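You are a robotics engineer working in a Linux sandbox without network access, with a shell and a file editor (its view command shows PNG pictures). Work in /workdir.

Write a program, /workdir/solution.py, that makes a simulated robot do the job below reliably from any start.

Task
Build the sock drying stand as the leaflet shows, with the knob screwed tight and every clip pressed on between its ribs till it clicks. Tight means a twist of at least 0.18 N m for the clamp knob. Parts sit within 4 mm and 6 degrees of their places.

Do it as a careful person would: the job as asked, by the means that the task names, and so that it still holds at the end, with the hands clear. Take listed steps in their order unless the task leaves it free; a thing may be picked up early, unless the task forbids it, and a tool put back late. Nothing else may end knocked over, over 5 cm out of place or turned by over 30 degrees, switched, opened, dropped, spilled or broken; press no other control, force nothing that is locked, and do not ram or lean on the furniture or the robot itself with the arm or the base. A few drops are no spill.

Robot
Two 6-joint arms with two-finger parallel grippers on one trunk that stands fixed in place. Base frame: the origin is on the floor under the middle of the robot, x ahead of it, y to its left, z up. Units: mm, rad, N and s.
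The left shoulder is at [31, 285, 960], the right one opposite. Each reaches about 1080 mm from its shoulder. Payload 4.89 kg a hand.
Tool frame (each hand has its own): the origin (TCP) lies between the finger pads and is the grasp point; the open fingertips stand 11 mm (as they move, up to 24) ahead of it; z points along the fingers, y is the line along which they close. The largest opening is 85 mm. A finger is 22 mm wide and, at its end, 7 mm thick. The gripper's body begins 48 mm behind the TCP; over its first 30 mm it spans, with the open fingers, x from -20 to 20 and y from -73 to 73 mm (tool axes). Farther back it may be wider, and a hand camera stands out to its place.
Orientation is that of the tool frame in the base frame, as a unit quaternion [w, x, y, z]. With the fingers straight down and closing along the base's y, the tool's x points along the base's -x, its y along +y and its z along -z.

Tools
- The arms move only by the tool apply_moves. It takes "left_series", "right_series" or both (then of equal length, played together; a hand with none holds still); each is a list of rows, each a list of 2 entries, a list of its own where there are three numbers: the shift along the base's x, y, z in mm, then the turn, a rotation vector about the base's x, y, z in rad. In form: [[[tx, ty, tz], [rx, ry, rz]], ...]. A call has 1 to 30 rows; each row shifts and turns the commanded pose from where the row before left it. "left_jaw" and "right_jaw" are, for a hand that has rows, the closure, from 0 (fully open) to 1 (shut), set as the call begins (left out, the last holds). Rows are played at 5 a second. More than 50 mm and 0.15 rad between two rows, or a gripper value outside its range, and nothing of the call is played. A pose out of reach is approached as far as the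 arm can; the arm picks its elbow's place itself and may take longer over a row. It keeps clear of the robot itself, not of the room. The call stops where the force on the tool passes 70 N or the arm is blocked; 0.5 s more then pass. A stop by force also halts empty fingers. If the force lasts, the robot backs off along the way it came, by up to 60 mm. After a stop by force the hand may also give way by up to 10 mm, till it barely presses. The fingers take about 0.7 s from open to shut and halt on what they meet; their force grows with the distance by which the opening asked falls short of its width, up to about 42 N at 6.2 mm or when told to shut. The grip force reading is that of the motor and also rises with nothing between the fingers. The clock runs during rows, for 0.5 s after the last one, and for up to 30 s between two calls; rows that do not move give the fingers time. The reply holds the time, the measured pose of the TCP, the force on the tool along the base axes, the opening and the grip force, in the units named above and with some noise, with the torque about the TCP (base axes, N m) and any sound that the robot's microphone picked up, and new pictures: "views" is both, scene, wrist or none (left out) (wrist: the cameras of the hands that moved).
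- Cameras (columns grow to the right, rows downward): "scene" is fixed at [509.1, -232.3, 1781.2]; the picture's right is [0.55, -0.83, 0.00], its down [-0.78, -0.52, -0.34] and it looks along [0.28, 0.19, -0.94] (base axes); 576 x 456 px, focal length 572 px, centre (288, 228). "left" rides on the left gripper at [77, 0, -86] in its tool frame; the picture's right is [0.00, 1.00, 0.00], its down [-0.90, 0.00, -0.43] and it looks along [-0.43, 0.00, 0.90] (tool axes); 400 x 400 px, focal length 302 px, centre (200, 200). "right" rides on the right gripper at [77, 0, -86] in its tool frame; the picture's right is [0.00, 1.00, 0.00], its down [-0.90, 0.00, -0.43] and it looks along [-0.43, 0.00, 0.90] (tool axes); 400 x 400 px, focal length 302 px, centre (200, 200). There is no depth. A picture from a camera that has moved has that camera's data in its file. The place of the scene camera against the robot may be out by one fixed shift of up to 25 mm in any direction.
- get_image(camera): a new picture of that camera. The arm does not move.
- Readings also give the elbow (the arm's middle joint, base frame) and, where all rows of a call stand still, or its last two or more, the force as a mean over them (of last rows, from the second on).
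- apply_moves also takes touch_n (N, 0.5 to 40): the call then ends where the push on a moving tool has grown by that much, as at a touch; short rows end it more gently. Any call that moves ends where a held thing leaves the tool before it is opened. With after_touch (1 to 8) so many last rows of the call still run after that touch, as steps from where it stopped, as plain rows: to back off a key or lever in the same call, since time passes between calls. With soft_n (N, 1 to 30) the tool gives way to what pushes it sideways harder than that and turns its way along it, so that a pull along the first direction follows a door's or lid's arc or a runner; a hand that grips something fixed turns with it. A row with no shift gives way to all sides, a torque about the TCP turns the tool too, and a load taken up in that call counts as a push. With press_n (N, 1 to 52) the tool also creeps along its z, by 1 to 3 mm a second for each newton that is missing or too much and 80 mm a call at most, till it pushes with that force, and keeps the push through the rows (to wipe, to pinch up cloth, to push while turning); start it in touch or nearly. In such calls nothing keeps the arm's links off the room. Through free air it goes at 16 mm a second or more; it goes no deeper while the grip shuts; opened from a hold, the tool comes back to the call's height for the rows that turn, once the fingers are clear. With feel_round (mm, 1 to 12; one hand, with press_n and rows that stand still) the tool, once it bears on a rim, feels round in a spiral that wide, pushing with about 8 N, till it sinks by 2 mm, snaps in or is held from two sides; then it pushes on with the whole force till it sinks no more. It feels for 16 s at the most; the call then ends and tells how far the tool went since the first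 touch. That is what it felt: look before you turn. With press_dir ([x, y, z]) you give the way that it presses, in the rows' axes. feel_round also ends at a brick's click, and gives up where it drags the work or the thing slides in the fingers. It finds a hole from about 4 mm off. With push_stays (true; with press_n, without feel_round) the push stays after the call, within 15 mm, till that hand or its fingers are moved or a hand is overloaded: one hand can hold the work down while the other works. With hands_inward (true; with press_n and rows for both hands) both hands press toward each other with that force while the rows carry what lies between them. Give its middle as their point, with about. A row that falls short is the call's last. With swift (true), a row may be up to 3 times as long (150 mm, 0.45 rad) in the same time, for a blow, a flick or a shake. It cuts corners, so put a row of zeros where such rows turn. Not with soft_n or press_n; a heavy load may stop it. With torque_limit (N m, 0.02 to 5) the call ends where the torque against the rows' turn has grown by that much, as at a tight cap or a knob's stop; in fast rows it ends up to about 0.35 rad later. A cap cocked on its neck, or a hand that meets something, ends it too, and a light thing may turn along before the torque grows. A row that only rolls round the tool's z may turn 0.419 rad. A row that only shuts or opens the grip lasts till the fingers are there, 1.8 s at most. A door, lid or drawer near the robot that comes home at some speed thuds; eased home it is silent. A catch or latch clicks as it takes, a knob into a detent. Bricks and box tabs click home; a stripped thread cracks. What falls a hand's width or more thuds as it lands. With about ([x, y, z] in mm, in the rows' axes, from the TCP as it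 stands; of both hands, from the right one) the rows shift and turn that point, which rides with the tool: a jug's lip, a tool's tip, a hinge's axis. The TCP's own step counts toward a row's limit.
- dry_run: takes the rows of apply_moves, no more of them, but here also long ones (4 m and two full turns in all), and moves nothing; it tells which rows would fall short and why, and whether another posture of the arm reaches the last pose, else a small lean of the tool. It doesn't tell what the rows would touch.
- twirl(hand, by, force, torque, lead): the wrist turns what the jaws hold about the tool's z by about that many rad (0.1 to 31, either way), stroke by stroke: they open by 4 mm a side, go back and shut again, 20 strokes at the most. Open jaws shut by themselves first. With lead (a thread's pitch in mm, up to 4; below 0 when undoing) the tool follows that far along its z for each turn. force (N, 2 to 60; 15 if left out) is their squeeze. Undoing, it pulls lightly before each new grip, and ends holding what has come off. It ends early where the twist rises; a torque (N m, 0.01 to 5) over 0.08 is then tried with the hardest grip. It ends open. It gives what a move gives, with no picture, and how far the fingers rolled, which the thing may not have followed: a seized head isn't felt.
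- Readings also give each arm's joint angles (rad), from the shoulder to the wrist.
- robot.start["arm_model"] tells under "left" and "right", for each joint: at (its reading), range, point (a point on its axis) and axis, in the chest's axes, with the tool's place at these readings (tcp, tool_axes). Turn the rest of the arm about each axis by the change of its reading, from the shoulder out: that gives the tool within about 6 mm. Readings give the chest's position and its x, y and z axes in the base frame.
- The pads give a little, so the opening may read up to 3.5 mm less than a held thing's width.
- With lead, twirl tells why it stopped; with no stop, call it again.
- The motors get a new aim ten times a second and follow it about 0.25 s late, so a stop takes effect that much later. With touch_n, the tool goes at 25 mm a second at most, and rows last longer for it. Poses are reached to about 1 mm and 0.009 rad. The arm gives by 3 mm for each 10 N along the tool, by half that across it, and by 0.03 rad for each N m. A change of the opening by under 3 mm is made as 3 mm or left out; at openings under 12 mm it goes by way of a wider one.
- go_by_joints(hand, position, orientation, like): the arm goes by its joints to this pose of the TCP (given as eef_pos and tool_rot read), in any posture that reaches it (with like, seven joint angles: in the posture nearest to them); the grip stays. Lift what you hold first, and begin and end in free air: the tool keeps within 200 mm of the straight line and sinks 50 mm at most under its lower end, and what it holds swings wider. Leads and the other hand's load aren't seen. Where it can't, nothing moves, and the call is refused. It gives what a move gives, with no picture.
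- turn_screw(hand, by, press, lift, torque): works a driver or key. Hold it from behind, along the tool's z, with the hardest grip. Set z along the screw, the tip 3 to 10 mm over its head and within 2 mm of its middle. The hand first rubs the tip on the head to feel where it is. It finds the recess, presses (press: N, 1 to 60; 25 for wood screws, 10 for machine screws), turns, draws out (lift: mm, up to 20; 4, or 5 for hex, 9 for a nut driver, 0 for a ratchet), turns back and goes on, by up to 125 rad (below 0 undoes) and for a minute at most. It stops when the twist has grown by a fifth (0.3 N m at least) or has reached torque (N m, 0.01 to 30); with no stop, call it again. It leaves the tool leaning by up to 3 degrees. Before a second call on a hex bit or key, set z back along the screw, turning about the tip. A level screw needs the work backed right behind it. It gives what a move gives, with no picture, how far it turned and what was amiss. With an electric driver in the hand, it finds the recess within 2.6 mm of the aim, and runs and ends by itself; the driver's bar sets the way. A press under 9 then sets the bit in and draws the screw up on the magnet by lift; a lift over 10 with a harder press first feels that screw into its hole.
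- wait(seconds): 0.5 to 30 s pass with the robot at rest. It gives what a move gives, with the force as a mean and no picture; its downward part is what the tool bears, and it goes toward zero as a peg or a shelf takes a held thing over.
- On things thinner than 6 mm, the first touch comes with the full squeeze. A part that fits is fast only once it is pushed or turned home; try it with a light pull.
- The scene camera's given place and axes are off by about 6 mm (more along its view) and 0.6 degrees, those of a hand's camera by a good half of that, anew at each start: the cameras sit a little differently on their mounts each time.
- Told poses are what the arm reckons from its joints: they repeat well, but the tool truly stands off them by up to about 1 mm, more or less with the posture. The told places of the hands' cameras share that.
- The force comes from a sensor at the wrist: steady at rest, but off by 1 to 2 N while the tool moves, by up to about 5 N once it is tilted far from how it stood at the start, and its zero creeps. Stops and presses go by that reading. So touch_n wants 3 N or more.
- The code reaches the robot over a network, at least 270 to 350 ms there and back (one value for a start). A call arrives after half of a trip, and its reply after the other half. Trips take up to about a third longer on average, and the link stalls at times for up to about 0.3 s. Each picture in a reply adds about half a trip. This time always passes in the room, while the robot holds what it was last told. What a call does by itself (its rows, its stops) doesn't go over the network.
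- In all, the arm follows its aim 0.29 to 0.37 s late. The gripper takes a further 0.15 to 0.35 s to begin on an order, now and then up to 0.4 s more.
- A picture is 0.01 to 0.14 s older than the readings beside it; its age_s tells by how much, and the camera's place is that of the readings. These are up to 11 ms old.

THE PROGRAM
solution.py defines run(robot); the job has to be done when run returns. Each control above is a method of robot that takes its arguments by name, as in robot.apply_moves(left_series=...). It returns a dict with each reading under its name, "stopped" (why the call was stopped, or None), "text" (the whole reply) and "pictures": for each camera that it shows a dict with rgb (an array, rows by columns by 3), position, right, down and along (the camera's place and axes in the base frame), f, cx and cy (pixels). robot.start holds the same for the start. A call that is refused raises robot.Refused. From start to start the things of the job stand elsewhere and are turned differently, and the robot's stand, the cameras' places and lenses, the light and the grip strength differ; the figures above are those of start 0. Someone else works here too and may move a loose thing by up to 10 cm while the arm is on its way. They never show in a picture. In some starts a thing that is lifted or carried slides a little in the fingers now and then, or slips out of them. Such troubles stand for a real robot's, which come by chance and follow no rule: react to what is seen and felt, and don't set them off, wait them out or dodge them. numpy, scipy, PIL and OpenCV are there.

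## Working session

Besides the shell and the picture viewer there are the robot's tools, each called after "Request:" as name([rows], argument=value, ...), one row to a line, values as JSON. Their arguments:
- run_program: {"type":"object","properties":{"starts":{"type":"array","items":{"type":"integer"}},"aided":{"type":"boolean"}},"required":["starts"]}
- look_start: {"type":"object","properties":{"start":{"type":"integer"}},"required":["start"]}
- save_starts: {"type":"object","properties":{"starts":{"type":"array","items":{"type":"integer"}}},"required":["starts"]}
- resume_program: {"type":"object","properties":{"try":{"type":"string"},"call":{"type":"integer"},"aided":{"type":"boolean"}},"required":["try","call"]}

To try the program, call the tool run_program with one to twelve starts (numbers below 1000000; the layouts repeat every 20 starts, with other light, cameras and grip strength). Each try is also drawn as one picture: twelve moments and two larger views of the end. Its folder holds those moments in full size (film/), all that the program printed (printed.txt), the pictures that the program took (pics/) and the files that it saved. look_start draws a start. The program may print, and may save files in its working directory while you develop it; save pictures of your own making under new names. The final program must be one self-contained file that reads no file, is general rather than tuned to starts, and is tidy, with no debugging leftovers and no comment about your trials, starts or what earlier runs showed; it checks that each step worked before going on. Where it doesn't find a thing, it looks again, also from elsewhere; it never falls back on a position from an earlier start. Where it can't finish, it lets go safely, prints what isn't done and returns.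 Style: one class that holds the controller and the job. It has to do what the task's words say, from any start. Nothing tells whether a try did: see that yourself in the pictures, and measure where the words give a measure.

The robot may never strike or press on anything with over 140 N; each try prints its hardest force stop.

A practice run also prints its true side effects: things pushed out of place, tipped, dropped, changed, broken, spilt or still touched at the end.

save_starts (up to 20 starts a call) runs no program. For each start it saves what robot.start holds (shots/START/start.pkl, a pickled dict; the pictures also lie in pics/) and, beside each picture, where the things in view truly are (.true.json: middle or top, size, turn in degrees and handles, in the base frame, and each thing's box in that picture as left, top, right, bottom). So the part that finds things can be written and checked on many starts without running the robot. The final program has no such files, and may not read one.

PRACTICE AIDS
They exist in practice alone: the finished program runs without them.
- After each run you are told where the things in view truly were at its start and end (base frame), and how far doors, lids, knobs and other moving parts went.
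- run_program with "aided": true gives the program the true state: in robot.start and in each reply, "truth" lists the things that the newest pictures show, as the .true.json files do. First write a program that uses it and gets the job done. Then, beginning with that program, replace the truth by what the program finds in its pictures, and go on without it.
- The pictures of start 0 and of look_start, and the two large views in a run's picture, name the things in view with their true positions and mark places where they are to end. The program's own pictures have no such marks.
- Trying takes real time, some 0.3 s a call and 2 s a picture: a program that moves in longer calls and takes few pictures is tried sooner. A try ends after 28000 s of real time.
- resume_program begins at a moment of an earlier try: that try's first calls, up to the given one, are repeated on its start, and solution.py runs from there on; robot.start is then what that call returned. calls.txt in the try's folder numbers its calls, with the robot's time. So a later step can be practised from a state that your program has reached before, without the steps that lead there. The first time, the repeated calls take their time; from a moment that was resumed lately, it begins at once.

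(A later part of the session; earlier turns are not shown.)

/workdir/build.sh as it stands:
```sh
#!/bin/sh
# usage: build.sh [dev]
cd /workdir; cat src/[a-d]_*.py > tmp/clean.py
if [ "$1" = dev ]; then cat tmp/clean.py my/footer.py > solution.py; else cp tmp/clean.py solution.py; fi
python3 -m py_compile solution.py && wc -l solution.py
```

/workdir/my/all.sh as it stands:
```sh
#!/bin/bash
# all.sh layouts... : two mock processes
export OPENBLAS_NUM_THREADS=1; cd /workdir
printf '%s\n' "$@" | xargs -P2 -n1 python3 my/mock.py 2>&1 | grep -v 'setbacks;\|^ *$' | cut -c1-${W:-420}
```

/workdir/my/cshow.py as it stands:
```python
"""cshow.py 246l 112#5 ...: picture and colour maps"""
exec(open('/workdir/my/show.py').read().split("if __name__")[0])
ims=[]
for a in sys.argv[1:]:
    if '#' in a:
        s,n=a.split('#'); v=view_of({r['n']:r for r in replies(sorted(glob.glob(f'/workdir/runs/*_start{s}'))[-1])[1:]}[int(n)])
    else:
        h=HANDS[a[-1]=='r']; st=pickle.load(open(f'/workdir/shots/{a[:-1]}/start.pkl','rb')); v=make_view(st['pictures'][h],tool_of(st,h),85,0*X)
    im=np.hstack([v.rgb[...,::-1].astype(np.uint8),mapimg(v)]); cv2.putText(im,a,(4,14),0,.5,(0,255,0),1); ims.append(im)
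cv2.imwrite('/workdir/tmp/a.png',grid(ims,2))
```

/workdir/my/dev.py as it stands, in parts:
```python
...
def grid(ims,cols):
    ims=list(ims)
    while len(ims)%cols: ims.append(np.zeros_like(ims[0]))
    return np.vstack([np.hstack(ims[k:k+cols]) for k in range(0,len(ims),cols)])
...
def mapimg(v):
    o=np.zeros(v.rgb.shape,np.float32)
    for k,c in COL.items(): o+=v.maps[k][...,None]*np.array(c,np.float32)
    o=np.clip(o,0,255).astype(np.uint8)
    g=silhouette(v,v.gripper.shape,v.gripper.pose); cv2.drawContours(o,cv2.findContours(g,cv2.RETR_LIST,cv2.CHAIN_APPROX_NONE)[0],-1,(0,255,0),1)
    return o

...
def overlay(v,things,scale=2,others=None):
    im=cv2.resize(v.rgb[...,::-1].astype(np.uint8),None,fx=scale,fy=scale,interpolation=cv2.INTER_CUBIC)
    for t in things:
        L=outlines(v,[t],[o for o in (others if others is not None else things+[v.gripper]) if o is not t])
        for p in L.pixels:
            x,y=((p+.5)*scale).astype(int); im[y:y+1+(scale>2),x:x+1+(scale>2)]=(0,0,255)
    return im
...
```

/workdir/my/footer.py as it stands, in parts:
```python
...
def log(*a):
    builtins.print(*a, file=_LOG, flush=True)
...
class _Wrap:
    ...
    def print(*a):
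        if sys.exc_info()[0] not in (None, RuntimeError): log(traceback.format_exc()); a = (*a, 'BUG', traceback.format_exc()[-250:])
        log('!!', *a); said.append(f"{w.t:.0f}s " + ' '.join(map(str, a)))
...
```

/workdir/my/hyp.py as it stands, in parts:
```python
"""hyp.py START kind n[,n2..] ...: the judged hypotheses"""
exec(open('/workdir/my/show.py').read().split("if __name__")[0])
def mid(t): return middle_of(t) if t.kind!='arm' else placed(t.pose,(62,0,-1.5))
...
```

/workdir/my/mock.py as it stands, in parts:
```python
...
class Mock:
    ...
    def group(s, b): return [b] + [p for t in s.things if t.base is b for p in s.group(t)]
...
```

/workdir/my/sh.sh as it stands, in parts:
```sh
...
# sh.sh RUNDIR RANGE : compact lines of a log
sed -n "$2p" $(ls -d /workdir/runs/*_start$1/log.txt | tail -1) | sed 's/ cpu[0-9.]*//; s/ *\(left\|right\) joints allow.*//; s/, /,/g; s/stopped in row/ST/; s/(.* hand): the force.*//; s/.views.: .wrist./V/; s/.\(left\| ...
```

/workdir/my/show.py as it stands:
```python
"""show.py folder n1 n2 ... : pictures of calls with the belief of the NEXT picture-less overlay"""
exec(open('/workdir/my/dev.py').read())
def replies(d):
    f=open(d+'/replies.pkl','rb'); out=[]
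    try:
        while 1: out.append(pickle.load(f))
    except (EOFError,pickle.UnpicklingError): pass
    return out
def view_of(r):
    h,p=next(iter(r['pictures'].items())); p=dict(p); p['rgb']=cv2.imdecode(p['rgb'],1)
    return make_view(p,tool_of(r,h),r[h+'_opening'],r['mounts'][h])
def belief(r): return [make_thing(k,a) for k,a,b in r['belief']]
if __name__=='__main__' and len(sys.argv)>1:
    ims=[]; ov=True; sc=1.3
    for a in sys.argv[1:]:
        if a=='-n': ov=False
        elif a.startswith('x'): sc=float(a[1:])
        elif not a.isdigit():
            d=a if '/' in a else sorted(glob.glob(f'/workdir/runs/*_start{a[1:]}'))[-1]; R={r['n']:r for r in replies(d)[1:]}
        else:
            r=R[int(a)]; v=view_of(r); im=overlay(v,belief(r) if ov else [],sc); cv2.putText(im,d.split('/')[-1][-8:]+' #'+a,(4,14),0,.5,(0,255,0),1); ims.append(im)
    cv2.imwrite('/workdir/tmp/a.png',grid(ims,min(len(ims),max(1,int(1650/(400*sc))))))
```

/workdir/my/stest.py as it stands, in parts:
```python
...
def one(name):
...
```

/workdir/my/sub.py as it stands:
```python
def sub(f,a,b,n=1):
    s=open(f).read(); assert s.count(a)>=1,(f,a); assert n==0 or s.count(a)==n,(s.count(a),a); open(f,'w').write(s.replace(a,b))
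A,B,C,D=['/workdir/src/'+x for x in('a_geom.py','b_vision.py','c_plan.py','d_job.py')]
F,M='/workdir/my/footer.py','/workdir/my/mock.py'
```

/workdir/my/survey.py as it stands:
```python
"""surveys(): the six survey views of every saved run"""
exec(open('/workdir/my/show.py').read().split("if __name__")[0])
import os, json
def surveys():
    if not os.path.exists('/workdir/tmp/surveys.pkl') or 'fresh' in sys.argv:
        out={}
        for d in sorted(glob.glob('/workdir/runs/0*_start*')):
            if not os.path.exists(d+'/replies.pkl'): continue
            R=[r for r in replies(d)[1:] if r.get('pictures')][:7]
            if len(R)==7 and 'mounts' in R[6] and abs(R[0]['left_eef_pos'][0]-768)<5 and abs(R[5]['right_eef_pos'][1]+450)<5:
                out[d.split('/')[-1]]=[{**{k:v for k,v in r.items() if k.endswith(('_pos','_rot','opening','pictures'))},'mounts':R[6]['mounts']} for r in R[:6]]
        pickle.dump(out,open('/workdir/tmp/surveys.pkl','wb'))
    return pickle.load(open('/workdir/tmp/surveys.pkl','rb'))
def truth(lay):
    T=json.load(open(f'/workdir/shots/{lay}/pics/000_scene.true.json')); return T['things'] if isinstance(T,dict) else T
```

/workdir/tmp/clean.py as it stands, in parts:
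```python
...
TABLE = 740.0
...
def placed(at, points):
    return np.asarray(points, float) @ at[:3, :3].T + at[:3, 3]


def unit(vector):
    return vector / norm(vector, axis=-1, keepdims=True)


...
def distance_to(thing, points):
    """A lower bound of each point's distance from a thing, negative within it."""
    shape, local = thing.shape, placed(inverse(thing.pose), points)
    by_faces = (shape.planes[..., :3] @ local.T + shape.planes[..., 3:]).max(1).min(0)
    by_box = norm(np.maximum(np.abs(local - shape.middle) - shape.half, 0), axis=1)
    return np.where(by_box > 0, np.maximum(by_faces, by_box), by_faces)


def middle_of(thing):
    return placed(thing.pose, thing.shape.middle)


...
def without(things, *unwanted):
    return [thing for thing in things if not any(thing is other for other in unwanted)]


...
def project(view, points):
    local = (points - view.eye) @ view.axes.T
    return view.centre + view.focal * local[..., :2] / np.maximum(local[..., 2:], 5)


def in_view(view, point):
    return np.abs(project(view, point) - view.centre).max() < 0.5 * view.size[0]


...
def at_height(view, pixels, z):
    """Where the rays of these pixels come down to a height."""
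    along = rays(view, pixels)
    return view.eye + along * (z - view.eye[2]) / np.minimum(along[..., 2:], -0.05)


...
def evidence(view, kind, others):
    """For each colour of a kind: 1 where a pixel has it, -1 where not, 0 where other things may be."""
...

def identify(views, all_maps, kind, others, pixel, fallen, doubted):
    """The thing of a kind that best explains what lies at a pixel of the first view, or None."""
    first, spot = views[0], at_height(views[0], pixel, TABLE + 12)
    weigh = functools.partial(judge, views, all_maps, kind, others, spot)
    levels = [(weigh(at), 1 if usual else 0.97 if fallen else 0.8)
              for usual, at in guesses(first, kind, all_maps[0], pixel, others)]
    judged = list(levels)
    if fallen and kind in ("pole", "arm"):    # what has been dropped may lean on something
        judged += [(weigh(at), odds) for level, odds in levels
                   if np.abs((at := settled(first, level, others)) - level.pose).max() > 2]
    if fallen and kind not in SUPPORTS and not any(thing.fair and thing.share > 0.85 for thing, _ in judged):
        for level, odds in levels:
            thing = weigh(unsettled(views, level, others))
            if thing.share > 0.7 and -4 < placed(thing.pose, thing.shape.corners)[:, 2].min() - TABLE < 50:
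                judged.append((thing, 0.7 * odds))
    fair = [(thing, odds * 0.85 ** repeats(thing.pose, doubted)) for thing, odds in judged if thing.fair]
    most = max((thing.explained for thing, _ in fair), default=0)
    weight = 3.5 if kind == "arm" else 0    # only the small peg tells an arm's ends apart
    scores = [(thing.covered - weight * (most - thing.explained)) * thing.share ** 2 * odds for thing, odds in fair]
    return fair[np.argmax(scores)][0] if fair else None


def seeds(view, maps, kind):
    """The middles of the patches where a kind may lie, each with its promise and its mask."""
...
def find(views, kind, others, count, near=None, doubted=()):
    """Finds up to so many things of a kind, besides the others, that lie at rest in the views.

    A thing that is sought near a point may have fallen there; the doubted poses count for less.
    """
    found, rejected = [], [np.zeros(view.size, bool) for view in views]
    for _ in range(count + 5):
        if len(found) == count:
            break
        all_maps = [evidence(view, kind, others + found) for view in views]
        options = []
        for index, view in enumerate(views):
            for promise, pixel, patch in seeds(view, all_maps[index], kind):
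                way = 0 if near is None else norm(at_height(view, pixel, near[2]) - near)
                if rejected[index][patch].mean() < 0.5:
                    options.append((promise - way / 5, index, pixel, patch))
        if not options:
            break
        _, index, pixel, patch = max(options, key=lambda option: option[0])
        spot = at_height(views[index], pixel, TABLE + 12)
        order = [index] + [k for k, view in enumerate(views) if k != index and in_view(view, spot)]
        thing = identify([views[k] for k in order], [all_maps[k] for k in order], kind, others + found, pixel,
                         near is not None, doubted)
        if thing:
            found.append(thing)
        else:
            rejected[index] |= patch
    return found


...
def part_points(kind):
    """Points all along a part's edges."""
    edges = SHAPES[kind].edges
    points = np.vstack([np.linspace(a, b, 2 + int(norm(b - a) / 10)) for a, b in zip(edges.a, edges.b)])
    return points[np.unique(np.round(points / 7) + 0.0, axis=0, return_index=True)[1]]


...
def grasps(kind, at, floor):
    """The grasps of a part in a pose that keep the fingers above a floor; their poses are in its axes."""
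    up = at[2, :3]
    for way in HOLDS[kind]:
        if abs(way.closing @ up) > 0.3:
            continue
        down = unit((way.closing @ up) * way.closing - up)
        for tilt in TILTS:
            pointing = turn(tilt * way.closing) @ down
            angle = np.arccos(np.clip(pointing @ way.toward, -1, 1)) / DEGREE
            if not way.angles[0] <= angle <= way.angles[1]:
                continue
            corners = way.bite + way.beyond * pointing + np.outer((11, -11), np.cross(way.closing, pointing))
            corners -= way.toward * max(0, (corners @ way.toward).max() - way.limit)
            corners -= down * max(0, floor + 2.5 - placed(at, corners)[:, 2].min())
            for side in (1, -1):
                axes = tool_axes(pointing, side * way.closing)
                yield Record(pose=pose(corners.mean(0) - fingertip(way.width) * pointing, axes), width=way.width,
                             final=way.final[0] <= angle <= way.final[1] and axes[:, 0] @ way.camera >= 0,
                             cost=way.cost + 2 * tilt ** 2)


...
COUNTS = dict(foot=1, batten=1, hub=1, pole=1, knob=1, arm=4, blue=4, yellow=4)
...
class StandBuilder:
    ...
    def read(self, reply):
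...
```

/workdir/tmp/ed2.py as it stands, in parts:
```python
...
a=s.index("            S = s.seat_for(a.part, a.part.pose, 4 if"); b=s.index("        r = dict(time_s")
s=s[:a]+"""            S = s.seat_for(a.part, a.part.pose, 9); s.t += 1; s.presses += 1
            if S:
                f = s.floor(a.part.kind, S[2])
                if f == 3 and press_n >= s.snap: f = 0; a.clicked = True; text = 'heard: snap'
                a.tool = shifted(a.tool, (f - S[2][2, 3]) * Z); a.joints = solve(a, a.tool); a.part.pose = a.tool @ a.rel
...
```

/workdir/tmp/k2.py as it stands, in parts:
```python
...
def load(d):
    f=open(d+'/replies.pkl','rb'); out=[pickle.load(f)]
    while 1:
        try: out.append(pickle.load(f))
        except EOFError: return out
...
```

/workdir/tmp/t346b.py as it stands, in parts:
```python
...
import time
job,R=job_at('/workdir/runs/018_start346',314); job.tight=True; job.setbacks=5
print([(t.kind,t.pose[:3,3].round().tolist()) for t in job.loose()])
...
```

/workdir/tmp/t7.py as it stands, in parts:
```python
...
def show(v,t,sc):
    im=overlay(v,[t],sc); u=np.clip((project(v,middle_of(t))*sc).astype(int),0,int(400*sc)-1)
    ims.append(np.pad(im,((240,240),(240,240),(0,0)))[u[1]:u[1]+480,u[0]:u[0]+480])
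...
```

```bash
cd /workdir && grep -n "Setback" tmp/m0_11/log.txt | head -n 14 | cut -c1-90; n=$(grep -n "did not get the arm" tmp/m0_11/log.txt | head -n1 | cut -d: -f1); sed -n "$((n-22)),$((n+22))p" tmp/m0_11/log.txt | grep -v "refit \(pole\|hub\)" | sed 's/ cpu[0-9.]*//; s/, /,/g' | cut -c1-175
```

```text
37:!! Setback: the foot sits askew in the hand.
229:!! Setback: the fingers did not get the arm.
245:!! Setback: the fingers did not get the arm.
261:!! Setback: the fingers did not get the arm.
277:!! Setback: the fingers did not get the arm.
328:!! Setback: force arm-pole.
335:!! Setback: something lies where the arm was to go.
342:!! Setback: something lies where the arm was to go.
349:!! Setback: something lies where the arm was to go.
356:!! Setback: something lies where the arm was to go.
363:!! Setback: something lies where the arm was to go.
370:!! Setback: something lies where the arm was to go.
377:!! Setback: something lies where the arm was to go.
384:!! Setback: something lies where the arm was to go.
  restore arm@[974.0,277.0,760.0] -> None err[-0.0,0.1,-0.0] yaw81/81 tilt9/9
rake arm@[974.0,277.0,760.0] left dir[0.48,-0.04,-0.88] shift[-110.0,10.0,0.0] n18
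    #115 t344.7 l n5 {'views': 'wrist','left_jaw': 1.0} p[978.7,390.2,834.9] F[0,0,0] Tz0 o0.0 g0  
  refit arm@[973.0,277.0,760.0] -> fit(n140 s1.00 w1.00) err[-0.2,-0.0,-0.0] yaw81/81 tilt9/9
    #116 t349.2 l n17 {'touch_n': 4.5} p[1012.8,387.0,771.8] F[0,0,0] Tz0 o0.0 g0  
    #117 t354.8 l n24 {'touch_n': 4.5} p[903.3,396.8,771.8] F[0,0,0] Tz0 o0.0 g0  
    #118 t358.9 l n16 {'touch_n': 4.5} p[903.3,396.8,843.8] F[0,0,0] Tz0 o0.0 g0  
search 
  found_seated arm@[897.0,284.0,760.0] -> False err[-76.9,6.9,-0.0] yaw81/81 tilt9/9
    #119 t362.7 l n10 {'views': 'wrist','left_jaw': 0.0} p[906.1,344.3,962.0] F[0,0,0] Tz0 o85.0 g0  
  refit batten@[866.0,324.0,740.0] -> fit(n194 s0.96 w0.85) 
    #120 t369.1 l n25 {'views': 'wrist','left_jaw': 0.0} p[943.9,343.9,903.6] F[0,0,0] Tz0 o85.0 g0  
  second_look arm@[996.0,312.0,760.0] -> [996.7,312.5,760.2] hd147.2 up[-0.16,0.0,0.99] err[-1.6,-1.6,4.5] yaw148/147 tilt6/9
  restore arm@[997.0,313.0,760.0] -> None err[-0.0,0.0,-0.5] yaw147/147 tilt9/9
carry_out plan(arm@[997.0,313.0,760.0] up[-0.2,0.0,1.0] left w12 dir[0.22,-0.14,-0.97] cost2.1 HANDOVER@[719.0,143.0,975.0] seat@[746.0,-65.0,954.0])
    #121 t374.1 l n16 {'views': 'wrist','left_jaw': 0.65} p[914.7,365.7,839.4] F[0,0,0] Tz0 o30.0 g0  
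  refit arm@[997.0,312.0,760.0] -> fit(n156 s0.95 w0.89) err[0.0,-0.1,-0.5] yaw147/147 tilt9/9
take left arm@[997.0,312.0,760.0] .
    #122 t377.5 l n12 {'touch_n': 4.5} p[925.2,358.7,793.1] F[0,0,0] Tz0 o30.0 g0  
    #123 t379.1 l n1 {'left_jaw': 1.0} p[925.2,358.7,793.1] F[0,0,0] Tz0 o0.0 g0  
    #124 t380.7 l n1 {'left_jaw': 0.65} p[925.2,358.7,793.1] F[0,0,0] Tz0 o30.0 g0  
    #125 t382.2 l n3 {} p[914.8,365.6,839.5] F[0,0,0] Tz0 o30.0 g0  
!! Setback: the fingers did not get the arm.
search 
  found_seated arm@[997.0,312.0,760.0] -> False err[0.0,-0.1,-0.5] yaw147/147 tilt9/9
    #126 t387.0 l n16 {'views': 'wrist','left_jaw': 0.0} p[883.7,350.6,952.6] F[0,0,0] Tz0 o85.0 g0  
  refit batten@[866.0,324.0,740.0] -> fit(n181 s0.90 w0.85) 
    #127 t393.3 l n25 {'views': 'wrist','left_jaw': 0.0} p[901.2,351.2,905.8] F[0,0,0] Tz0 o85.0 g0  
  second_look arm@[894.0,382.0,764.0] -> [996.8,312.3,759.6] hd146.9 up[-0.14,-0.0,0.99] err[-0.1,2.0,13.4] yaw-34/147 tilt0/9
  restore arm@[997.0,312.0,760.0] -> None err[0.1,0.2,0.4] yaw147/147 tilt8/9
carry_out plan(arm@[997.0,312.0,760.0] up[-0.1,-0.0,1.0] left w12 dir[0.42,-0.27,-0.87] cost2.0 HANDOVER@[740.0,138.0,958.0] seat@[746.0,-65.0,954.0])
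    #128 t397.5 l n12 {'views': 'wrist','left_jaw': 0.65} p[901.1,374.6,834.9] F[0,0,0] Tz0 o30.0 g0  
  refit arm@[996.0,313.0,760.0] -> fit(n146 s0.94 w0.91) err[-1.1,0.7,0.4] yaw147/147 tilt8/9
take left arm@[996.0,313.0,760.0] .
    #129 t401.0 l n12 {'touch_n': 4.5} p[920.0,362.1,793.3] F[0,0,0] Tz0 o30.0 g0  
    #130 t402.6 l n1 {'left_jaw': 1.0} p[920.0,362.1,793.3] F[0,0,0] Tz0 o0.0 g0  
    #131 t404.2 l n1 {'left_jaw': 0.65} p[920.0,362.1,793.3] F[0,0,0] Tz0 o30.0 g0  
    #132 t405.6 l n3 {} p[900.1,374.9,834.3] F[0,0,0] Tz0 o30.0 g0  
!! Setback: the fingers did not get the arm.
search 
  found_seated arm@[996.0,313.0,760.0] -> False err[-1.1,0.7,0.4] yaw147/147 tilt8/9
    #133 t409.6 l n12 {'views': 'wrist','left_jaw': 0.0} p[882.6,351.4,952.6] F[0,0,0] Tz0 o85.0 g0  
  refit batten@[866.0,324.0,740.0] -> fit(n159 s0.95 w0.83) 
    #134 t415.0 l n20 {'views': 'wrist','left_jaw': 0.0} p[942.2,343.5,905.7] F[0,0,0] Tz0 o85.0 g0  
  second_look arm@[995.0,312.0,762.0] -> [994.2,314.5,775.5] hd-20.5 up[-0.19,0.02,-0.98] err[-3.3,-2.0,6.6] yaw149/147 tilt6/9
```

```bash
cd /workdir && n=$(grep -n "did not stay" tmp/m6_17/log.txt | head -n1 | cut -d: -f1); sed -n "$((n-24)),$((n))p" tmp/m6_17/log.txt | sed 's/ cpu[0-9.]*//; s/, /,/g' | cut -c1-165
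```

```text
carry_out plan(arm@[913.0,340.0,764.0] up[0.0,0.0,1.0] left w12 dir[-0.0,-0.0,-1.0] cost1.0 seat@[720.0,-40.0,954.0])
    #57 t170.9 l n29 {'views': 'wrist','left_jaw': 0.65} p[907.4,367.7,839.1] F[0,0,0] Tz0 o30.0 g0  
  refit arm@[913.0,341.0,764.0] -> fit(n152 s1.00 w1.00) err[0.2,0.1,0.0] yaw102/-78 tilt0/0
take left arm@[913.0,341.0,764.0] .
    #58 t174.3 l n12 {'touch_n': 4.5} p[907.3,368.4,791.1] F[0,0,0] Tz0 o30.0 g0  
    #59 t175.9 l n1 {'left_jaw': 1.0} p[907.3,368.4,791.1] F[0,0,0] Tz0 o11.5 g0  
seat_part left . [907.3,367.7,863.1] hd-77.6 up[-0.0,0.0,-1.0]
    #60 t180.0 l n16 {'views': 'wrist'} p[727.7,-5.0,1031.2] F[0,0,0] Tz0 o11.5 g0  
  see_held arm@[721.0,-32.0,1004.0] -> None err[-0.0,0.0,0.1] yaw77/-103 tilt0/0
  refit pole@[715.0,-59.0,752.0] -> fit(n337 s1.00 w1.00) err[0.1,0.2,0.0] yaw-13/-13 tilt0/0
  refit hub@[715.0,-60.0,930.0] -> fit(n337 s1.00 w1.00) err[0.2,-0.2,0.0] yaw-13/-13 tilt0/0
  refit arm@[711.0,-80.0,954.0] -> fit(n40 s1.00 w1.00) err[0.2,-0.3,0.1] yaw-103/-103 tilt0/0
    #61 t181.8 l n4 {} p[726.2,-13.3,1007.1] F[0,0,0] Tz0 o11.5 g0  
    #62 t183.1 l n2 {'touch_n': 4.5} p[726.2,-13.4,1003.2] F[0,0,0] Tz0 o11.5 g0  
    #63 t186.3 l n14 {'touch_n': 4.5} p[726.2,-13.3,980.7] F[0,0,0] Tz0 o11.5 g0 force arm-hub 
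  push_home arm@[720.0,-41.0,954.0] -> True err[-1.5,-8.3,-50.4] yaw77/-103 tilt0/0
    ** mock: DROP arm
    #64 t187.8 l n1 {'left_jaw': 0.65} p[726.2,-13.3,980.7] F[0,0,0] Tz0 o30.0 g0  
    #65 t189.6 l n5 {'views': 'wrist'} p[726.2,-13.3,1028.7] F[0,0,0] Tz0 o30.0 g0  
  refit pole@[715.0,-59.0,752.0] -> fit(n461 s0.76 w0.56) err[0.1,0.3,0.0] yaw-13/-13 tilt0/0
  refit hub@[715.0,-60.0,930.0] -> fit(n461 s0.76 w0.56) err[0.2,-0.1,0.0] yaw-13/-13 tilt0/0
  refit arm@[720.0,-41.0,954.0] -> fit(n162 s0.02 w0.02) err[37.2,159.6,0.4] yaw77/-103 tilt0/0
  refit arm@[711.0,-80.0,954.0] -> fit(n48 s1.00 w1.00) err[0.2,-0.3,-0.0] yaw-103/-103 tilt0/0
  fit_seated arm@[720.0,-41.0,954.0] -> fit(n162 s0.02 w0.02) err[37.2,159.6,0.4] yaw77/-103 tilt0/0
!! Setback: the arm did not stay in its seat.
```

```bash
cd /workdir && python - <<'E'
exec(open('/workdir/my/sub.py').read())
sub(C,'''        down = unit((way.closing @ up) * way.closing - up)
''','''        down = unit((way.closing @ up) * way.closing - up)
        ground = floor if placed(at, way.bite)[2] > floor else TABLE    # an end may hang down beside a support
''')
sub(C,"corners -= down * max(0, floor + 2.5 -","corners -= down * max(0, ground + 2.5 -")
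E
./build.sh dev && P=0.0 W=160 my/all.sh 0:11 6:3 2>&1 | tail -n 5 | cut -c1-170; python my/score.py 010,016 find 2>&1 | tail -n 12 | cut -c1-200
```

```text
2110 solution.py
== 6:3: built 15/15 screw 37.9 stops 38 presses 11 sim 857s wall 41s 166s DROP arm 
      137s the fingers did not get the arm. 168s the arm did not stay in its seat.
== 0:11: built 15/15 screw 37.9 stops 23 presses 10 sim 863s wall 45s  
      69s the foot sits askew in the hand.
arm Counter({'ok': 85, 'wrong': 5}) ['107#3w', '117#3w', '313#105w', '313#107w', '313#123w']
blue Counter({'ok': 75}) []
foot Counter({'ok': 38, 'none': 3}) ['114#180n', '114#182n', '114#185n']
hub Counter({'ok': 13}) []
knob Counter({'ok': 22, 'wrong': 1}) ['301#6w']
pole Counter({'ok': 18}) []
yellow Counter({'ok': 19}) []
```

```bash
cd /workdir && export OPENBLAS_NUM_THREADS=1; python - <<'E'
import re,glob,collections
n=0
for f in sorted(glob.glob('runs/0[012][0-9]_*/log.txt')):
    L=open(f).read().split('\n')
    for i,l in enumerate(L[:-1]):
        m=re.match(r'\s+refit arm@.*yaw(-?\d+)/(-?[\d.]+) tilt(\d+)/(\d+)',l)
        if m and L[i+1].startswith('take') and int(m.group(3))<30 and 'HANDOVER' not in l and float(l.split(']')[0].split(',')[-1])<800:
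            n+=1; d=(float(m.group(1))-float(m.group(2)))%360
            if 20<d<340 or int(m.group(4))>30: print(f[5:18],L[i-1].split()[0],l[:130])
print(n)
E
python my/show.py x1.3 s346 1 2 3 57 2>&1 | tail -n 2; ls runs | tail -n 3
```

```text
009_start111/ #104   refit arm@[922.0, 363.0, 760.0] -> fit(n133 s0.85 w0.67) err[-5.8, 9.9, 3.1] yaw-1/179.0 tilt9/90
016_start305/ #116   refit arm@[752.0, 255.0, 760.0] -> fit(n177 s0.93 w0.54) err[-1.8, -1.6, -8.9] yaw14/13.0 tilt9/180
016_start305/ #122   refit arm@[752.0, 255.0, 760.0] -> fit(n171 s0.93 w0.67) err[-1.8, -1.7, -8.9] yaw13/13.0 tilt9/180
016_start315/ #62   refit arm@[731.0, 176.0, 760.0] -> fit(n162 s0.93 w0.61) err[2.3, -0.7, -8.9] yaw1/1.0 tilt9/180
016_start315/ #68   refit arm@[729.0, 178.0, 760.0] -> fit(n132 s0.90 w0.50) err[-0.3, 0.1, -8.9] yaw0/1.0 tilt9/180
016_start315/ #74   refit arm@[731.0, 177.0, 760.0] -> fit(n159 s0.94 w0.67) err[2.3, -0.1, -8.9] yaw0/1.0 tilt9/180
016_start315/ #80   refit arm@[731.0, 177.0, 760.0] -> fit(n160 s0.94 w0.70) err[2.1, -0.4, -8.9] yaw1/1.0 tilt9/180
016_start315/ #86   refit arm@[729.0, 178.0, 760.0] -> fit(n132 s0.89 w0.50) err[-0.1, 0.1, -8.9] yaw0/1.0 tilt9/180
016_start315/ #92   refit arm@[853.0, 177.0, 760.0] -> fit(n139 s0.79 w0.64) err[1.7, -0.7, -8.9] yaw-180/1.0 tilt9/180
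016_start315/ #107   refit arm@[794.0, 245.0, 760.0] -> fit(n163 s0.96 w0.92) err[0.8, -3.2, -8.9] yaw-90/-89.0 tilt9/180
016_start315/ #113   refit arm@[793.0, 240.0, 760.0] -> fit(n129 s0.89 w0.77) err[0.4, -7.6, -8.9] yaw-89/-89.0 tilt9/180
016_start315/ #119   refit arm@[794.0, 245.0, 760.0] -> fit(n163 s0.96 w0.90) err[0.5, -3.2, -8.9] yaw-89/-89.0 tilt9/180
016_start315/ #125   refit arm@[794.0, 245.0, 760.0] -> fit(n158 s0.97 w0.97) err[0.6, -2.8, -8.9] yaw-89/-89.0 tilt9/180
016_start315/ #131   refit arm@[793.0, 245.0, 760.0] -> fit(n163 s0.95 w0.93) err[0.2, -3.4, -8.9] yaw-89/-89.0 tilt9/180
016_start315/ #137   refit arm@[794.0, 245.0, 760.0] -> fit(n160 s0.97 w0.97) err[0.8, -3.1, -8.9] yaw-90/-89.0 tilt9/180
016_start315/ #143   refit arm@[794.0, 245.0, 760.0] -> fit(n160 s0.96 w0.95) err[0.7, -3.5, -8.9] yaw-90/-89.0 tilt9/180
016_start315/ #149   refit arm@[794.0, 244.0, 760.0] -> fit(n159 s0.96 w0.96) err[0.7, -3.6, -8.9] yaw-90/-89.0 tilt9/180
016_start315/ #155   refit arm@[794.0, 241.0, 760.0] -> fit(n127 s0.91 w0.71) err[1.0, -7.3, -8.9] yaw-89/-89.0 tilt9/180
016_start315/ #161   refit arm@[795.0, 243.0, 760.0] -> fit(n129 s0.89 w0.76) err[1.2, -4.7, -8.9] yaw-90/-89.0 tilt9/180
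016_start315/ #167   refit arm@[795.0, 243.0, 760.0] -> fit(n130 s0.86 w0.69) err[1.1, -4.8, -8.9] yaw-90/-89.0 tilt9/180
016_start315/ #173   refit arm@[794.0, 245.0, 760.0] -> fit(n157 s0.97 w0.97) err[0.6, -3.3, -8.9] yaw-90/-89.0 tilt9/180
016_start315/ #179   refit arm@[793.0, 241.0, 760.0] -> fit(n129 s0.89 w0.56) err[0.4, -7.4, -8.9] yaw-89/-89.0 tilt9/180
016_start315/ #185   refit arm@[794.0, 244.0, 760.0] -> fit(n159 s0.97 w0.83) err[0.7, -3.6, -8.9] yaw-90/-89.0 tilt9/180
016_start315/ #191   refit arm@[794.0, 241.0, 760.0] -> fit(n130 s0.89 w0.68) err[0.4, -7.1, -8.9] yaw-89/-89.0 tilt9/180
016_start315/ #197   refit arm@[793.0, 244.0, 760.0] -> fit(n163 s0.95 w0.92) err[0.4, -3.7, -8.9] yaw-89/-89.0 tilt9/180
016_start315/ #203   refit arm@[794.0, 245.0, 760.0] -> fit(n157 s0.98 w0.98) err[0.8, -3.1, -8.9] yaw-89/-89.0 tilt9/180
016_start315/ #209   refit arm@[795.0, 245.0, 760.0] -> fit(n161 s0.95 w0.92) err[0.9, -3.4, -8.9] yaw-90/-89.0 tilt9/180
016_start315/ #215   refit arm@[794.0, 241.0, 760.0] -> fit(n127 s0.91 w0.75) err[1.0, -7.0, -8.9] yaw-89/-89.0 tilt9/180
016_start315/ #221   refit arm@[794.0, 243.0, 760.0] -> fit(n128 s0.87 w0.73) err[0.6, -4.9, -8.9] yaw-89/-89.0 tilt9/180
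016_start315/ #227   refit arm@[794.0, 240.0, 760.0] -> fit(n130 s0.84 w0.70) err[0.6, -7.7, -8.9] yaw-89/-89.0 tilt9/180
016_start315/ #233   refit arm@[794.0, 244.0, 760.0] -> fit(n160 s0.97 w0.97) err[0.6, -3.7, -8.9] yaw-90/-89.0 tilt9/180
016_start315/ #239   refit arm@[795.0, 244.0, 760.0] -> fit(n131 s0.89 w0.73) err[1.1, -4.2, -8.9] yaw-90/-89.0 tilt9/180
018_start346/ #57   refit arm@[914.0, 339.0, 764.0] -> fit(n144 s1.00 w1.00) err[1.6, -0.4, 0.5] yaw102/-77.0 tilt0/0
111
        ~~~~^^^^^^^^^^^^^^^^^^^^^^^^^^^^^
StopIteration
018_start351
019_start348
020_start346
```

```bash
cd /workdir && export OPENBLAS_NUM_THREADS=1; sed -n 1,9p runs/018_start346/log.txt | cut -c1-100; python - <<'E'
exec(open('/workdir/my/show.py').read().split("if __name__")[0])
R={r['n']:r for r in replies('/workdir/runs/018_start346')[1:]}
ns=[n for n in sorted(R) if R[n]['pictures']][:3]+[57]
th=[t for t in belief(R[10] if 'belief' in R[10] else R[57]) if t.kind in('arm','batten')]
ims=[]
for n in ns:
    v=view_of(R[n]); c=project(v,np.array([880,395,764.])); x,y=np.clip(c.astype(int)-90,0,220)
    if n==57: x,y=110,100
    for im in (overlay(v,th,2),cv2.resize(mapimg(v),None,fx=2,fy=2)): ims.append(im[2*y:2*y+360,2*x:2*x+360])
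cv2.imwrite('/workdir/tmp/a.png',grid(ims,4))
E
cat my/hyp.py | head -n 30
```

```text
survey 
    #1 t2.8 cpu0.0 l n10 {'views': 'wrist', 'left_jaw': 0.0} p[767.2, 120.1, 1075.8] F[0.3, 0.3, 0.3
    #2 t5.4 cpu0.0 l n7 {'views': 'wrist', 'left_jaw': 0.0} p[767.9, 319.7, 1076.4] F[0.2, -0.3, 0.1
    #3 t7.9 cpu0.0 l n7 {'views': 'wrist', 'left_jaw': 0.0} p[769.0, 520.0, 1075.7] F[0.9, 0.1, 0.6]
    #4 t11.2 cpu0.1 r n10 {'views': 'wrist', 'right_jaw': 0.0} p[767.8, -69.8, 1075.7] F[-0.5, -0.5,
    #5 t13.7 cpu0.0 r n7 {'views': 'wrist', 'right_jaw': 0.0} p[767.8, -260.3, 1076.3] F[-0.4, -0.1,
    #6 t16.3 cpu0.0 r n7 {'views': 'wrist', 'right_jaw': 0.0} p[767.8, -450.1, 1075.9] F[0.1, -0.4, 
search 
    #7 t29.3 cpu10.4 r n7 {} p[520.3, -449.9, 1049.9] F[-0.1, -0.1, 0.2] Tz0.0 o85.0 g0.0  right joi
"""hyp.py START kind n[,n2..] ...: the judged hypotheses"""
exec(open('/workdir/my/show.py').read().split("if __name__")[0])
def mid(t): return middle_of(t) if t.kind!='arm' else placed(t.pose,(62,0,-1.5))
R={r['n']:r for r in replies(sorted(glob.glob(f'/workdir/runs/*_start{sys.argv[1]}'))[-1])[1:]}
kind=sys.argv[2]
_j=judge
for a in sys.argv[3:]:
    ns=list(map(int,a.split(','))); V=[view_of(R[n]) for n in ns]; r=R[ns[0]]
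    T=r['truth']; T=T['things'] if isinstance(T,dict) else T
    t=min([t for t in T if kind_of(t)==kind and t['centre'][2]<830],key=lambda t:norm(project(V[0],np.array(t['centre']))-(200,150)))
    m=np.array(t['centre']); oth=[b for b in belief(r) if not(b.kind==kind and norm(mid(b)-m)<25)]
    print(a,t['centre'],t['yaw'],t['tilt']); H=[]
    def judge(*x):
        h=_j(*x); H.append(h); return h
    f=find(V,kind,oth,1,m)
    for h in sorted(H,key=lambda h:-h.covered*h.share)[:6]:
        print('  ','*' if f and h is f[0] else ' ',(mid(h)-m).round(),'yaw %.0f tilt %.0f'%(np.degrees(np.arctan2(h.pose[1,0],h.pose[0,0])),np.degrees(np.arccos(np.clip(h.pose[2,2],-1,1)))),'cov %.0f expl %.0f share %.2f'%(h.covered,h.explained,h.share),h.fair)
```

View /workdir/tmp/a.png

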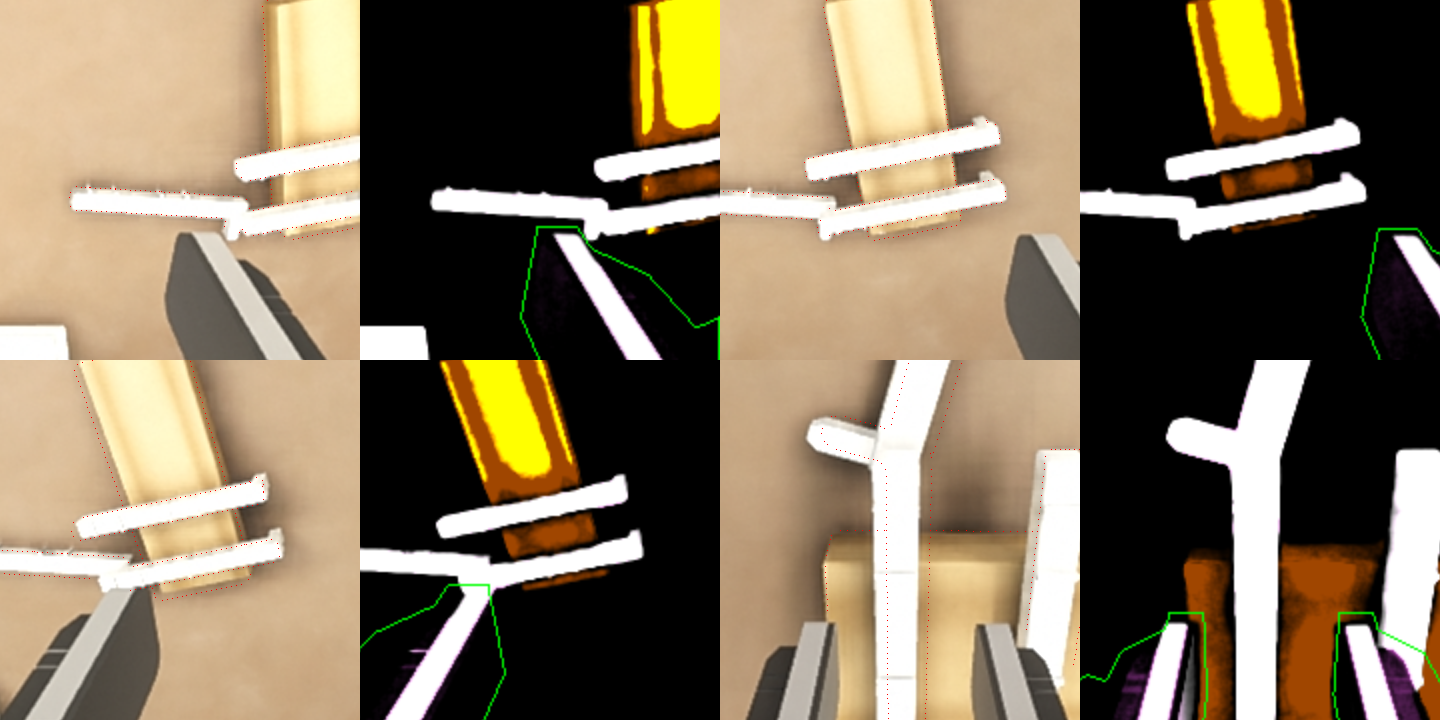

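```bash
cd /workdir && export OPENBLAS_NUM_THREADS=1; cat my/stest.py; grep -n "def describe" -A 12 my/dev.py
```

```text
"""stest.py [names]: the survey's finds on all saved surveys against the truth"""
exec(open('/workdir/my/survey.py').read())
from multiprocessing import Pool
S=surveys()
def views_of(R):
    out=[]
    for r in R:
        h,p=next(iter(r['pictures'].items())); p={**p,'rgb':cv2.imdecode(p['rgb'],1)}
        out.append(make_view(p,tool_of(r,h),r[h+'_opening'],np.array(r['mounts'][h],float)))
    return out
def one(name):
    t0=time.time(); views=views_of(S[name]); lay=int(name.split('start')[1])%20
    things=list(filter(None,[find_leaflet(views)]))
    for kind,count in COUNTS.items(): things+=find(views,kind,things,count)
    T=truth(lay); out=[]; worst=0
    for t in T:
        k=kind_of(t)
        if k not in COUNTS: continue
        c=[(apart(middle_of(x) if k!='arm' else placed(x.pose,(62,0,-1.5)),t['centre']),x) for x in things if x.kind==k]
        d,x=min(c,key=lambda p:p[0],default=(999,None))
        if d>8: out.append(f"MISS {k} {t['centre']} d{d:.0f}")
        else:
            worst=max(worst,d)
            if k in('arm','pole'):
                dy=(np.degrees(np.arctan2(x.pose[1,0],x.pose[0,0]))-t['yaw']+180)%360-180
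                if k=='arm' and abs(dy)>15: out.append(f"YAW {k} {t['centre']} {dy:.0f}")
    C=np.vstack([placed(x.pose,x.shape.corners) for x in things if x.kind in COUNTS])
    B=[placed(x.pose,x.shape.corners)[:,1].max().round() for x in things if x.kind=='batten']
    sh=min(x.share for x in things if x.kind in COUNTS)
    return f"{name} lay{lay} n{len(things)} area {C[:,:2].min(0).round()} {C[:,:2].max(0).round()} batten{B} worst{worst:.1f} minshare{sh:.2f} {time.time()-t0:.0f}s "+'; '.join(out)
if __name__=='__main__':
    names=[n for n in S if len(sys.argv)<2 or sys.argv[1]=='fresh' or any(n.endswith('start'+a) for a in sys.argv[1:])]
    with Pool(2) as p:
        for l in p.imap(one,names): print(l,flush=True)
42:def describe(t):
43-    R=t.pose[:3,:3]; tilt=np.degrees(np.arccos(np.clip(R[2,2],-1,1)))
44-    return np.degrees(np.arctan2(R[1,0],R[0,0])),tilt
```

```bash
cd /workdir && export OPENBLAS_NUM_THREADS=1; cat my/survey.py | head -n 24; python my/stest.py fresh > tmp/s_before.txt 2>&1; wc -l tmp/s_before.txt; grep "MISS\|YAW\|Error" tmp/s_before.txt | sed 's/area.*batten/batten/' | cut -c1-200
```

```text
"""surveys(): the six survey views of every saved run"""
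exec(open('/workdir/my/show.py').read().split("if __name__")[0])
import os, json
def surveys():
    if not os.path.exists('/workdir/tmp/surveys.pkl') or 'fresh' in sys.argv:
        out={}
        for d in sorted(glob.glob('/workdir/runs/0*_start*')):
            if not os.path.exists(d+'/replies.pkl'): continue
            R=[r for r in replies(d)[1:] if r.get('pictures')][:7]
            if len(R)==7 and 'mounts' in R[6] and abs(R[0]['left_eef_pos'][0]-768)<5 and abs(R[5]['right_eef_pos'][1]+450)<5:
                out[d.split('/')[-1]]=[{**{k:v for k,v in r.items() if k.endswith(('_pos','_rot','opening','pictures'))},'mounts':R[6]['mounts']} for r in R[:6]]
        pickle.dump(out,open('/workdir/tmp/surveys.pkl','wb'))
    return pickle.load(open('/workdir/tmp/surveys.pkl','rb'))
def truth(lay):
    T=json.load(open(f'/workdir/shots/{lay}/pics/000_scene.true.json')); return T['things'] if isinstance(T,dict) else T
60 tmp/s_before.txt
010_start106 lay6 n18 batten[np.float64(438.0)] worst2.1 minshare0.60 10s YAW arm [899.0, 400.0, 762.0] 179
017_start326 lay6 n18 batten[np.float64(439.0)] worst2.3 minshare0.51 9s YAW arm [899.0, 400.0, 762.0] 179
018_start343 lay3 n17 batten[] worst7.2 minshare0.80 5s MISS arm [872.0, 430.0, 762.0] d9
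018_start346 lay6 n18 batten[np.float64(441.0)] worst4.0 minshare0.65 9s YAW arm [899.0, 400.0, 762.0] 179
```

```bash
cd /workdir && export OPENBLAS_NUM_THREADS=1; python - <<'E'
exec(open('/workdir/my/sub.py').read())
sub(B,'''    found, rejected = [], [np.zeros(view.size, bool) for view in views]
''','''    def thing_at(first, pixel, known):
        seeing = [first] + [view for view in without(views, first) if in_view(view, at_height(first, pixel, TABLE + 12))]
        return identify(seeing, kind, others + known, pixel, near is not None, doubted)

    found, sources, rejected = [], [], [np.zeros(view.size, bool) for view in views]
''')
sub(B,'''        all_maps = [evidence(view, kind, others + found) for view in views]
        options = []
        for index, view in enumerate(views):
            for promise, pixel, patch in seeds(view, all_maps[index], kind):
''','''        options = []
        for index, view in enumerate(views):
            for promise, pixel, patch in seeds(view, evidence(view, kind, others + found), kind):
''')
sub(B,'''        spot = at_height(views[index], pixel, TABLE + 12)
        order = [index] + [k for k, view in enumerate(views) if k != index and in_view(view, spot)]
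        thing = identify([views[k] for k in order], [all_maps[k] for k in order], kind, others + found, pixel,
                         near is not None, doubted)
        if thing:
            found.append(thing)
        else:
            rejected[index] |= patch
    return found
''','''        thing = thing_at(views[index], pixel, found)
        if thing:
            found.append(thing)
            sources.append(views[index])
        else:
            rejected[index] |= patch
    for k, (thing, view) in enumerate(zip(found, sources)):    # one found later may have passed for a bit of this one
        if any(distance_to(later, placed(thing.pose, part_points(kind))).min() < 30 for later in found[k + 1:]):
            found[k] = thing_at(view, project(view, middle_of(thing)), without(found, thing)) or thing
    return found
''')
sub(B,'''def identify(views, all_maps, kind, others, pixel, fallen, doubted):''','''def identify(views, kind, others, pixel, fallen, doubted):''')
sub(B,'''    first, spot = views[0], at_height(views[0], pixel, TABLE + 12)
''','''    first, spot = views[0], at_height(views[0], pixel, TABLE + 12)
    all_maps = [evidence(view, kind, others) for view in views]
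''')
E
./build.sh dev; python my/stest.py > tmp/s_after.txt 2>&1; grep "MISS\|YAW\|Error" tmp/s_after.txt | sed 's/area.*batten/batten/' | cut -c1-200; grep -o " [0-9]*s " tmp/s_after.txt | sort | uniq -c | tr '\n' ' '; python my/cshow.py 343#2 343#3
```

```text
2115 solution.py
018_start343 lay3 n17 batten[] worst7.2 minshare0.80 7s MISS arm [872.0, 430.0, 762.0] d9
      2  10s        2  12s        1  16s        1  4s        7  5s       13  6s       18  7s        8  8s        8  9s  
```

View /workdir/tmp/a.png

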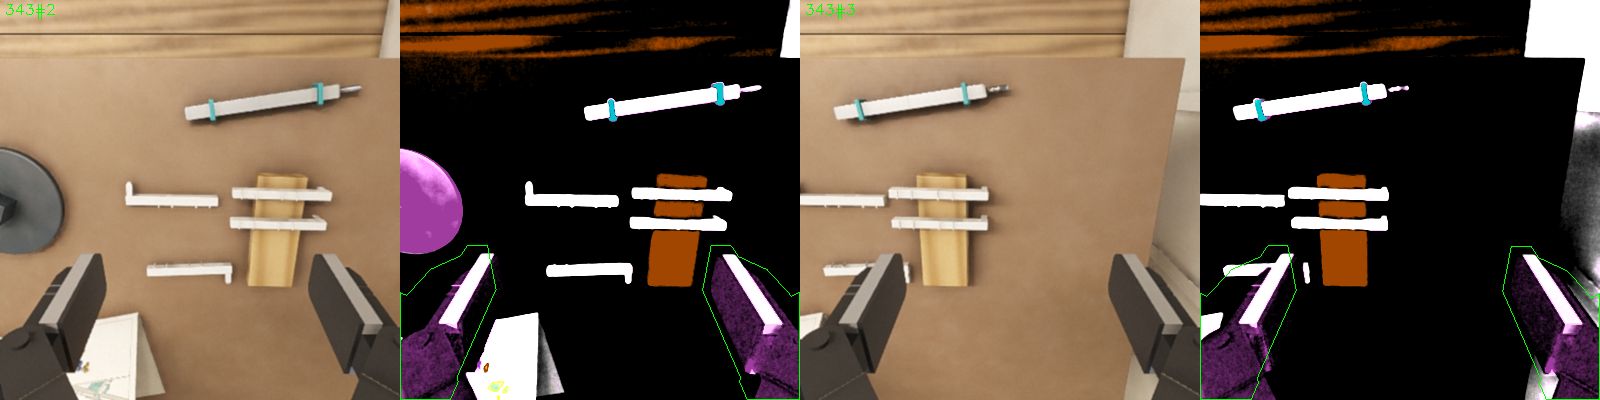

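```bash
cd /workdir && export OPENBLAS_NUM_THREADS=1; cat > tmp/b343.py <<'E'
exec(open('/workdir/my/stest.py').read().split("if __name__")[0].replace("S=surveys()","S=pickle.load(open('/workdir/tmp/surveys.pkl','rb'))"))
exec(open('/workdir/my/stest.py').read().split("S=surveys()")[1].split("if __name__")[0]); S=pickle.load(open('/workdir/tmp/surveys.pkl','rb'))
_i=identify; cnt=[]
def identify(views,kind,others,pixel,*a):
    r=_i(views,kind,others,pixel,*a); cnt.append((kind,bool(r)))
    if verbose and kind=='batten': print(at_height(views[0],pixel,752).round(),r and (r.share,r.covered))
    return r
verbose=True; print(one('018_start343'))
verbose=False
import collections
def f(n):
    cnt.clear(); one(n); return collections.Counter(k for k,ok in cnt if not ok)
with Pool(2) as p: O=p.map(f,list(S))
for k in COUNTS: print(k,sorted(collections.Counter(o[k] for o in O).items()))
E
python tmp/b343.py 2>&1 | tail -n 20 | cut -c1-200
```

```text
[642. 475. 752.] None
[ 644. -150.  752.] None
[639.  -5. 752.] None
[ 613. -238.  752.] None
[ 611. -471.  752.] None
[638. 153. 752.] None
018_start343 lay3 n17 area [ 684. -490.] [1055.  528.] batten[] worst7.2 minshare0.80 8s MISS arm [872.0, 430.0, 762.0] d9
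foot [(0, 60)]
batten [(0, 40), (1, 15), (2, 3), (5, 1), (6, 1)]
hub [(0, 60)]
pole [(0, 60)]
knob [(0, 60)]
arm [(0, 27), (1, 15), (2, 15), (3, 1), (4, 1), (5, 1)]
blue [(0, 60)]
yellow [(0, 49), (1, 2), (2, 7), (3, 1), (4, 1)]
```

```bash
cd /workdir && export OPENBLAS_NUM_THREADS=1; python - <<'E'
exec(open('/workdir/my/sub.py').read())
sub(B,"for _ in range(count + 5):","for _ in range(count + 3 + 2 * len(views)):")
E
./build.sh dev; python my/stest.py > tmp/s_after.txt 2>&1; grep "MISS\|YAW\|Error" tmp/s_after.txt | sed 's/area.*batten/batten/' | cut -c1-200; wc -l < tmp/s_after.txt; grep -o "lay[0-9]*" tmp/s_after.txt | sort -V | uniq -c | awk '{printf "%s:%s ",$2,$1}'; echo; grep -o "worst[0-9.]*" tmp/s_after.txt | sort -V | tail -n 4 | tr '\n' ' '; python my/score.py 010,016 find 2>&1 | tail -n 8 | cut -c1-200; P=0.05 W=160 my/all.sh 6:3 3:4 2>&1 | tail -n 4 | cut -c1-170
```

```text
2115 solution.py
018_start343 lay3 n18 batten[np.float64(-638.0)] worst7.2 minshare0.55 9s MISS arm [872.0, 430.0, 762.0] d9
60
lay0:4 lay1:4 lay2:3 lay3:4 lay4:4 lay5:4 lay6:3 lay7:3 lay8:3 lay9:3 lay10:4 lay11:3 lay12:2 lay13:3 lay14:1 lay15:3 lay16:2 lay17:3 lay18:2 lay19:2 
worst5.2 worst5.5 worst7.2 worst7.4 arm Counter({'ok': 85, 'wrong': 5}) ['107#3w', '117#3w', '313#105w', '313#107w', '313#123w']
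blue Counter({'ok': 75}) []
foot Counter({'ok': 38, 'none': 3}) ['114#180n', '114#182n', '114#185n']
hub Counter({'ok': 13}) []
knob Counter({'ok': 22, 'wrong': 1}) ['301#6w']
pole Counter({'ok': 18}) []
yellow Counter({'ok': 19}) []
== 3:4: built 15/15 screw 37.9 stops 40 presses 35 sim 899s wall 39s  
      183s the arm does not go into its seat.
== 6:3: built 15/15 screw 37.9 stops 26 presses 8 sim 723s wall 41s 62s slid; 464s slid 
```

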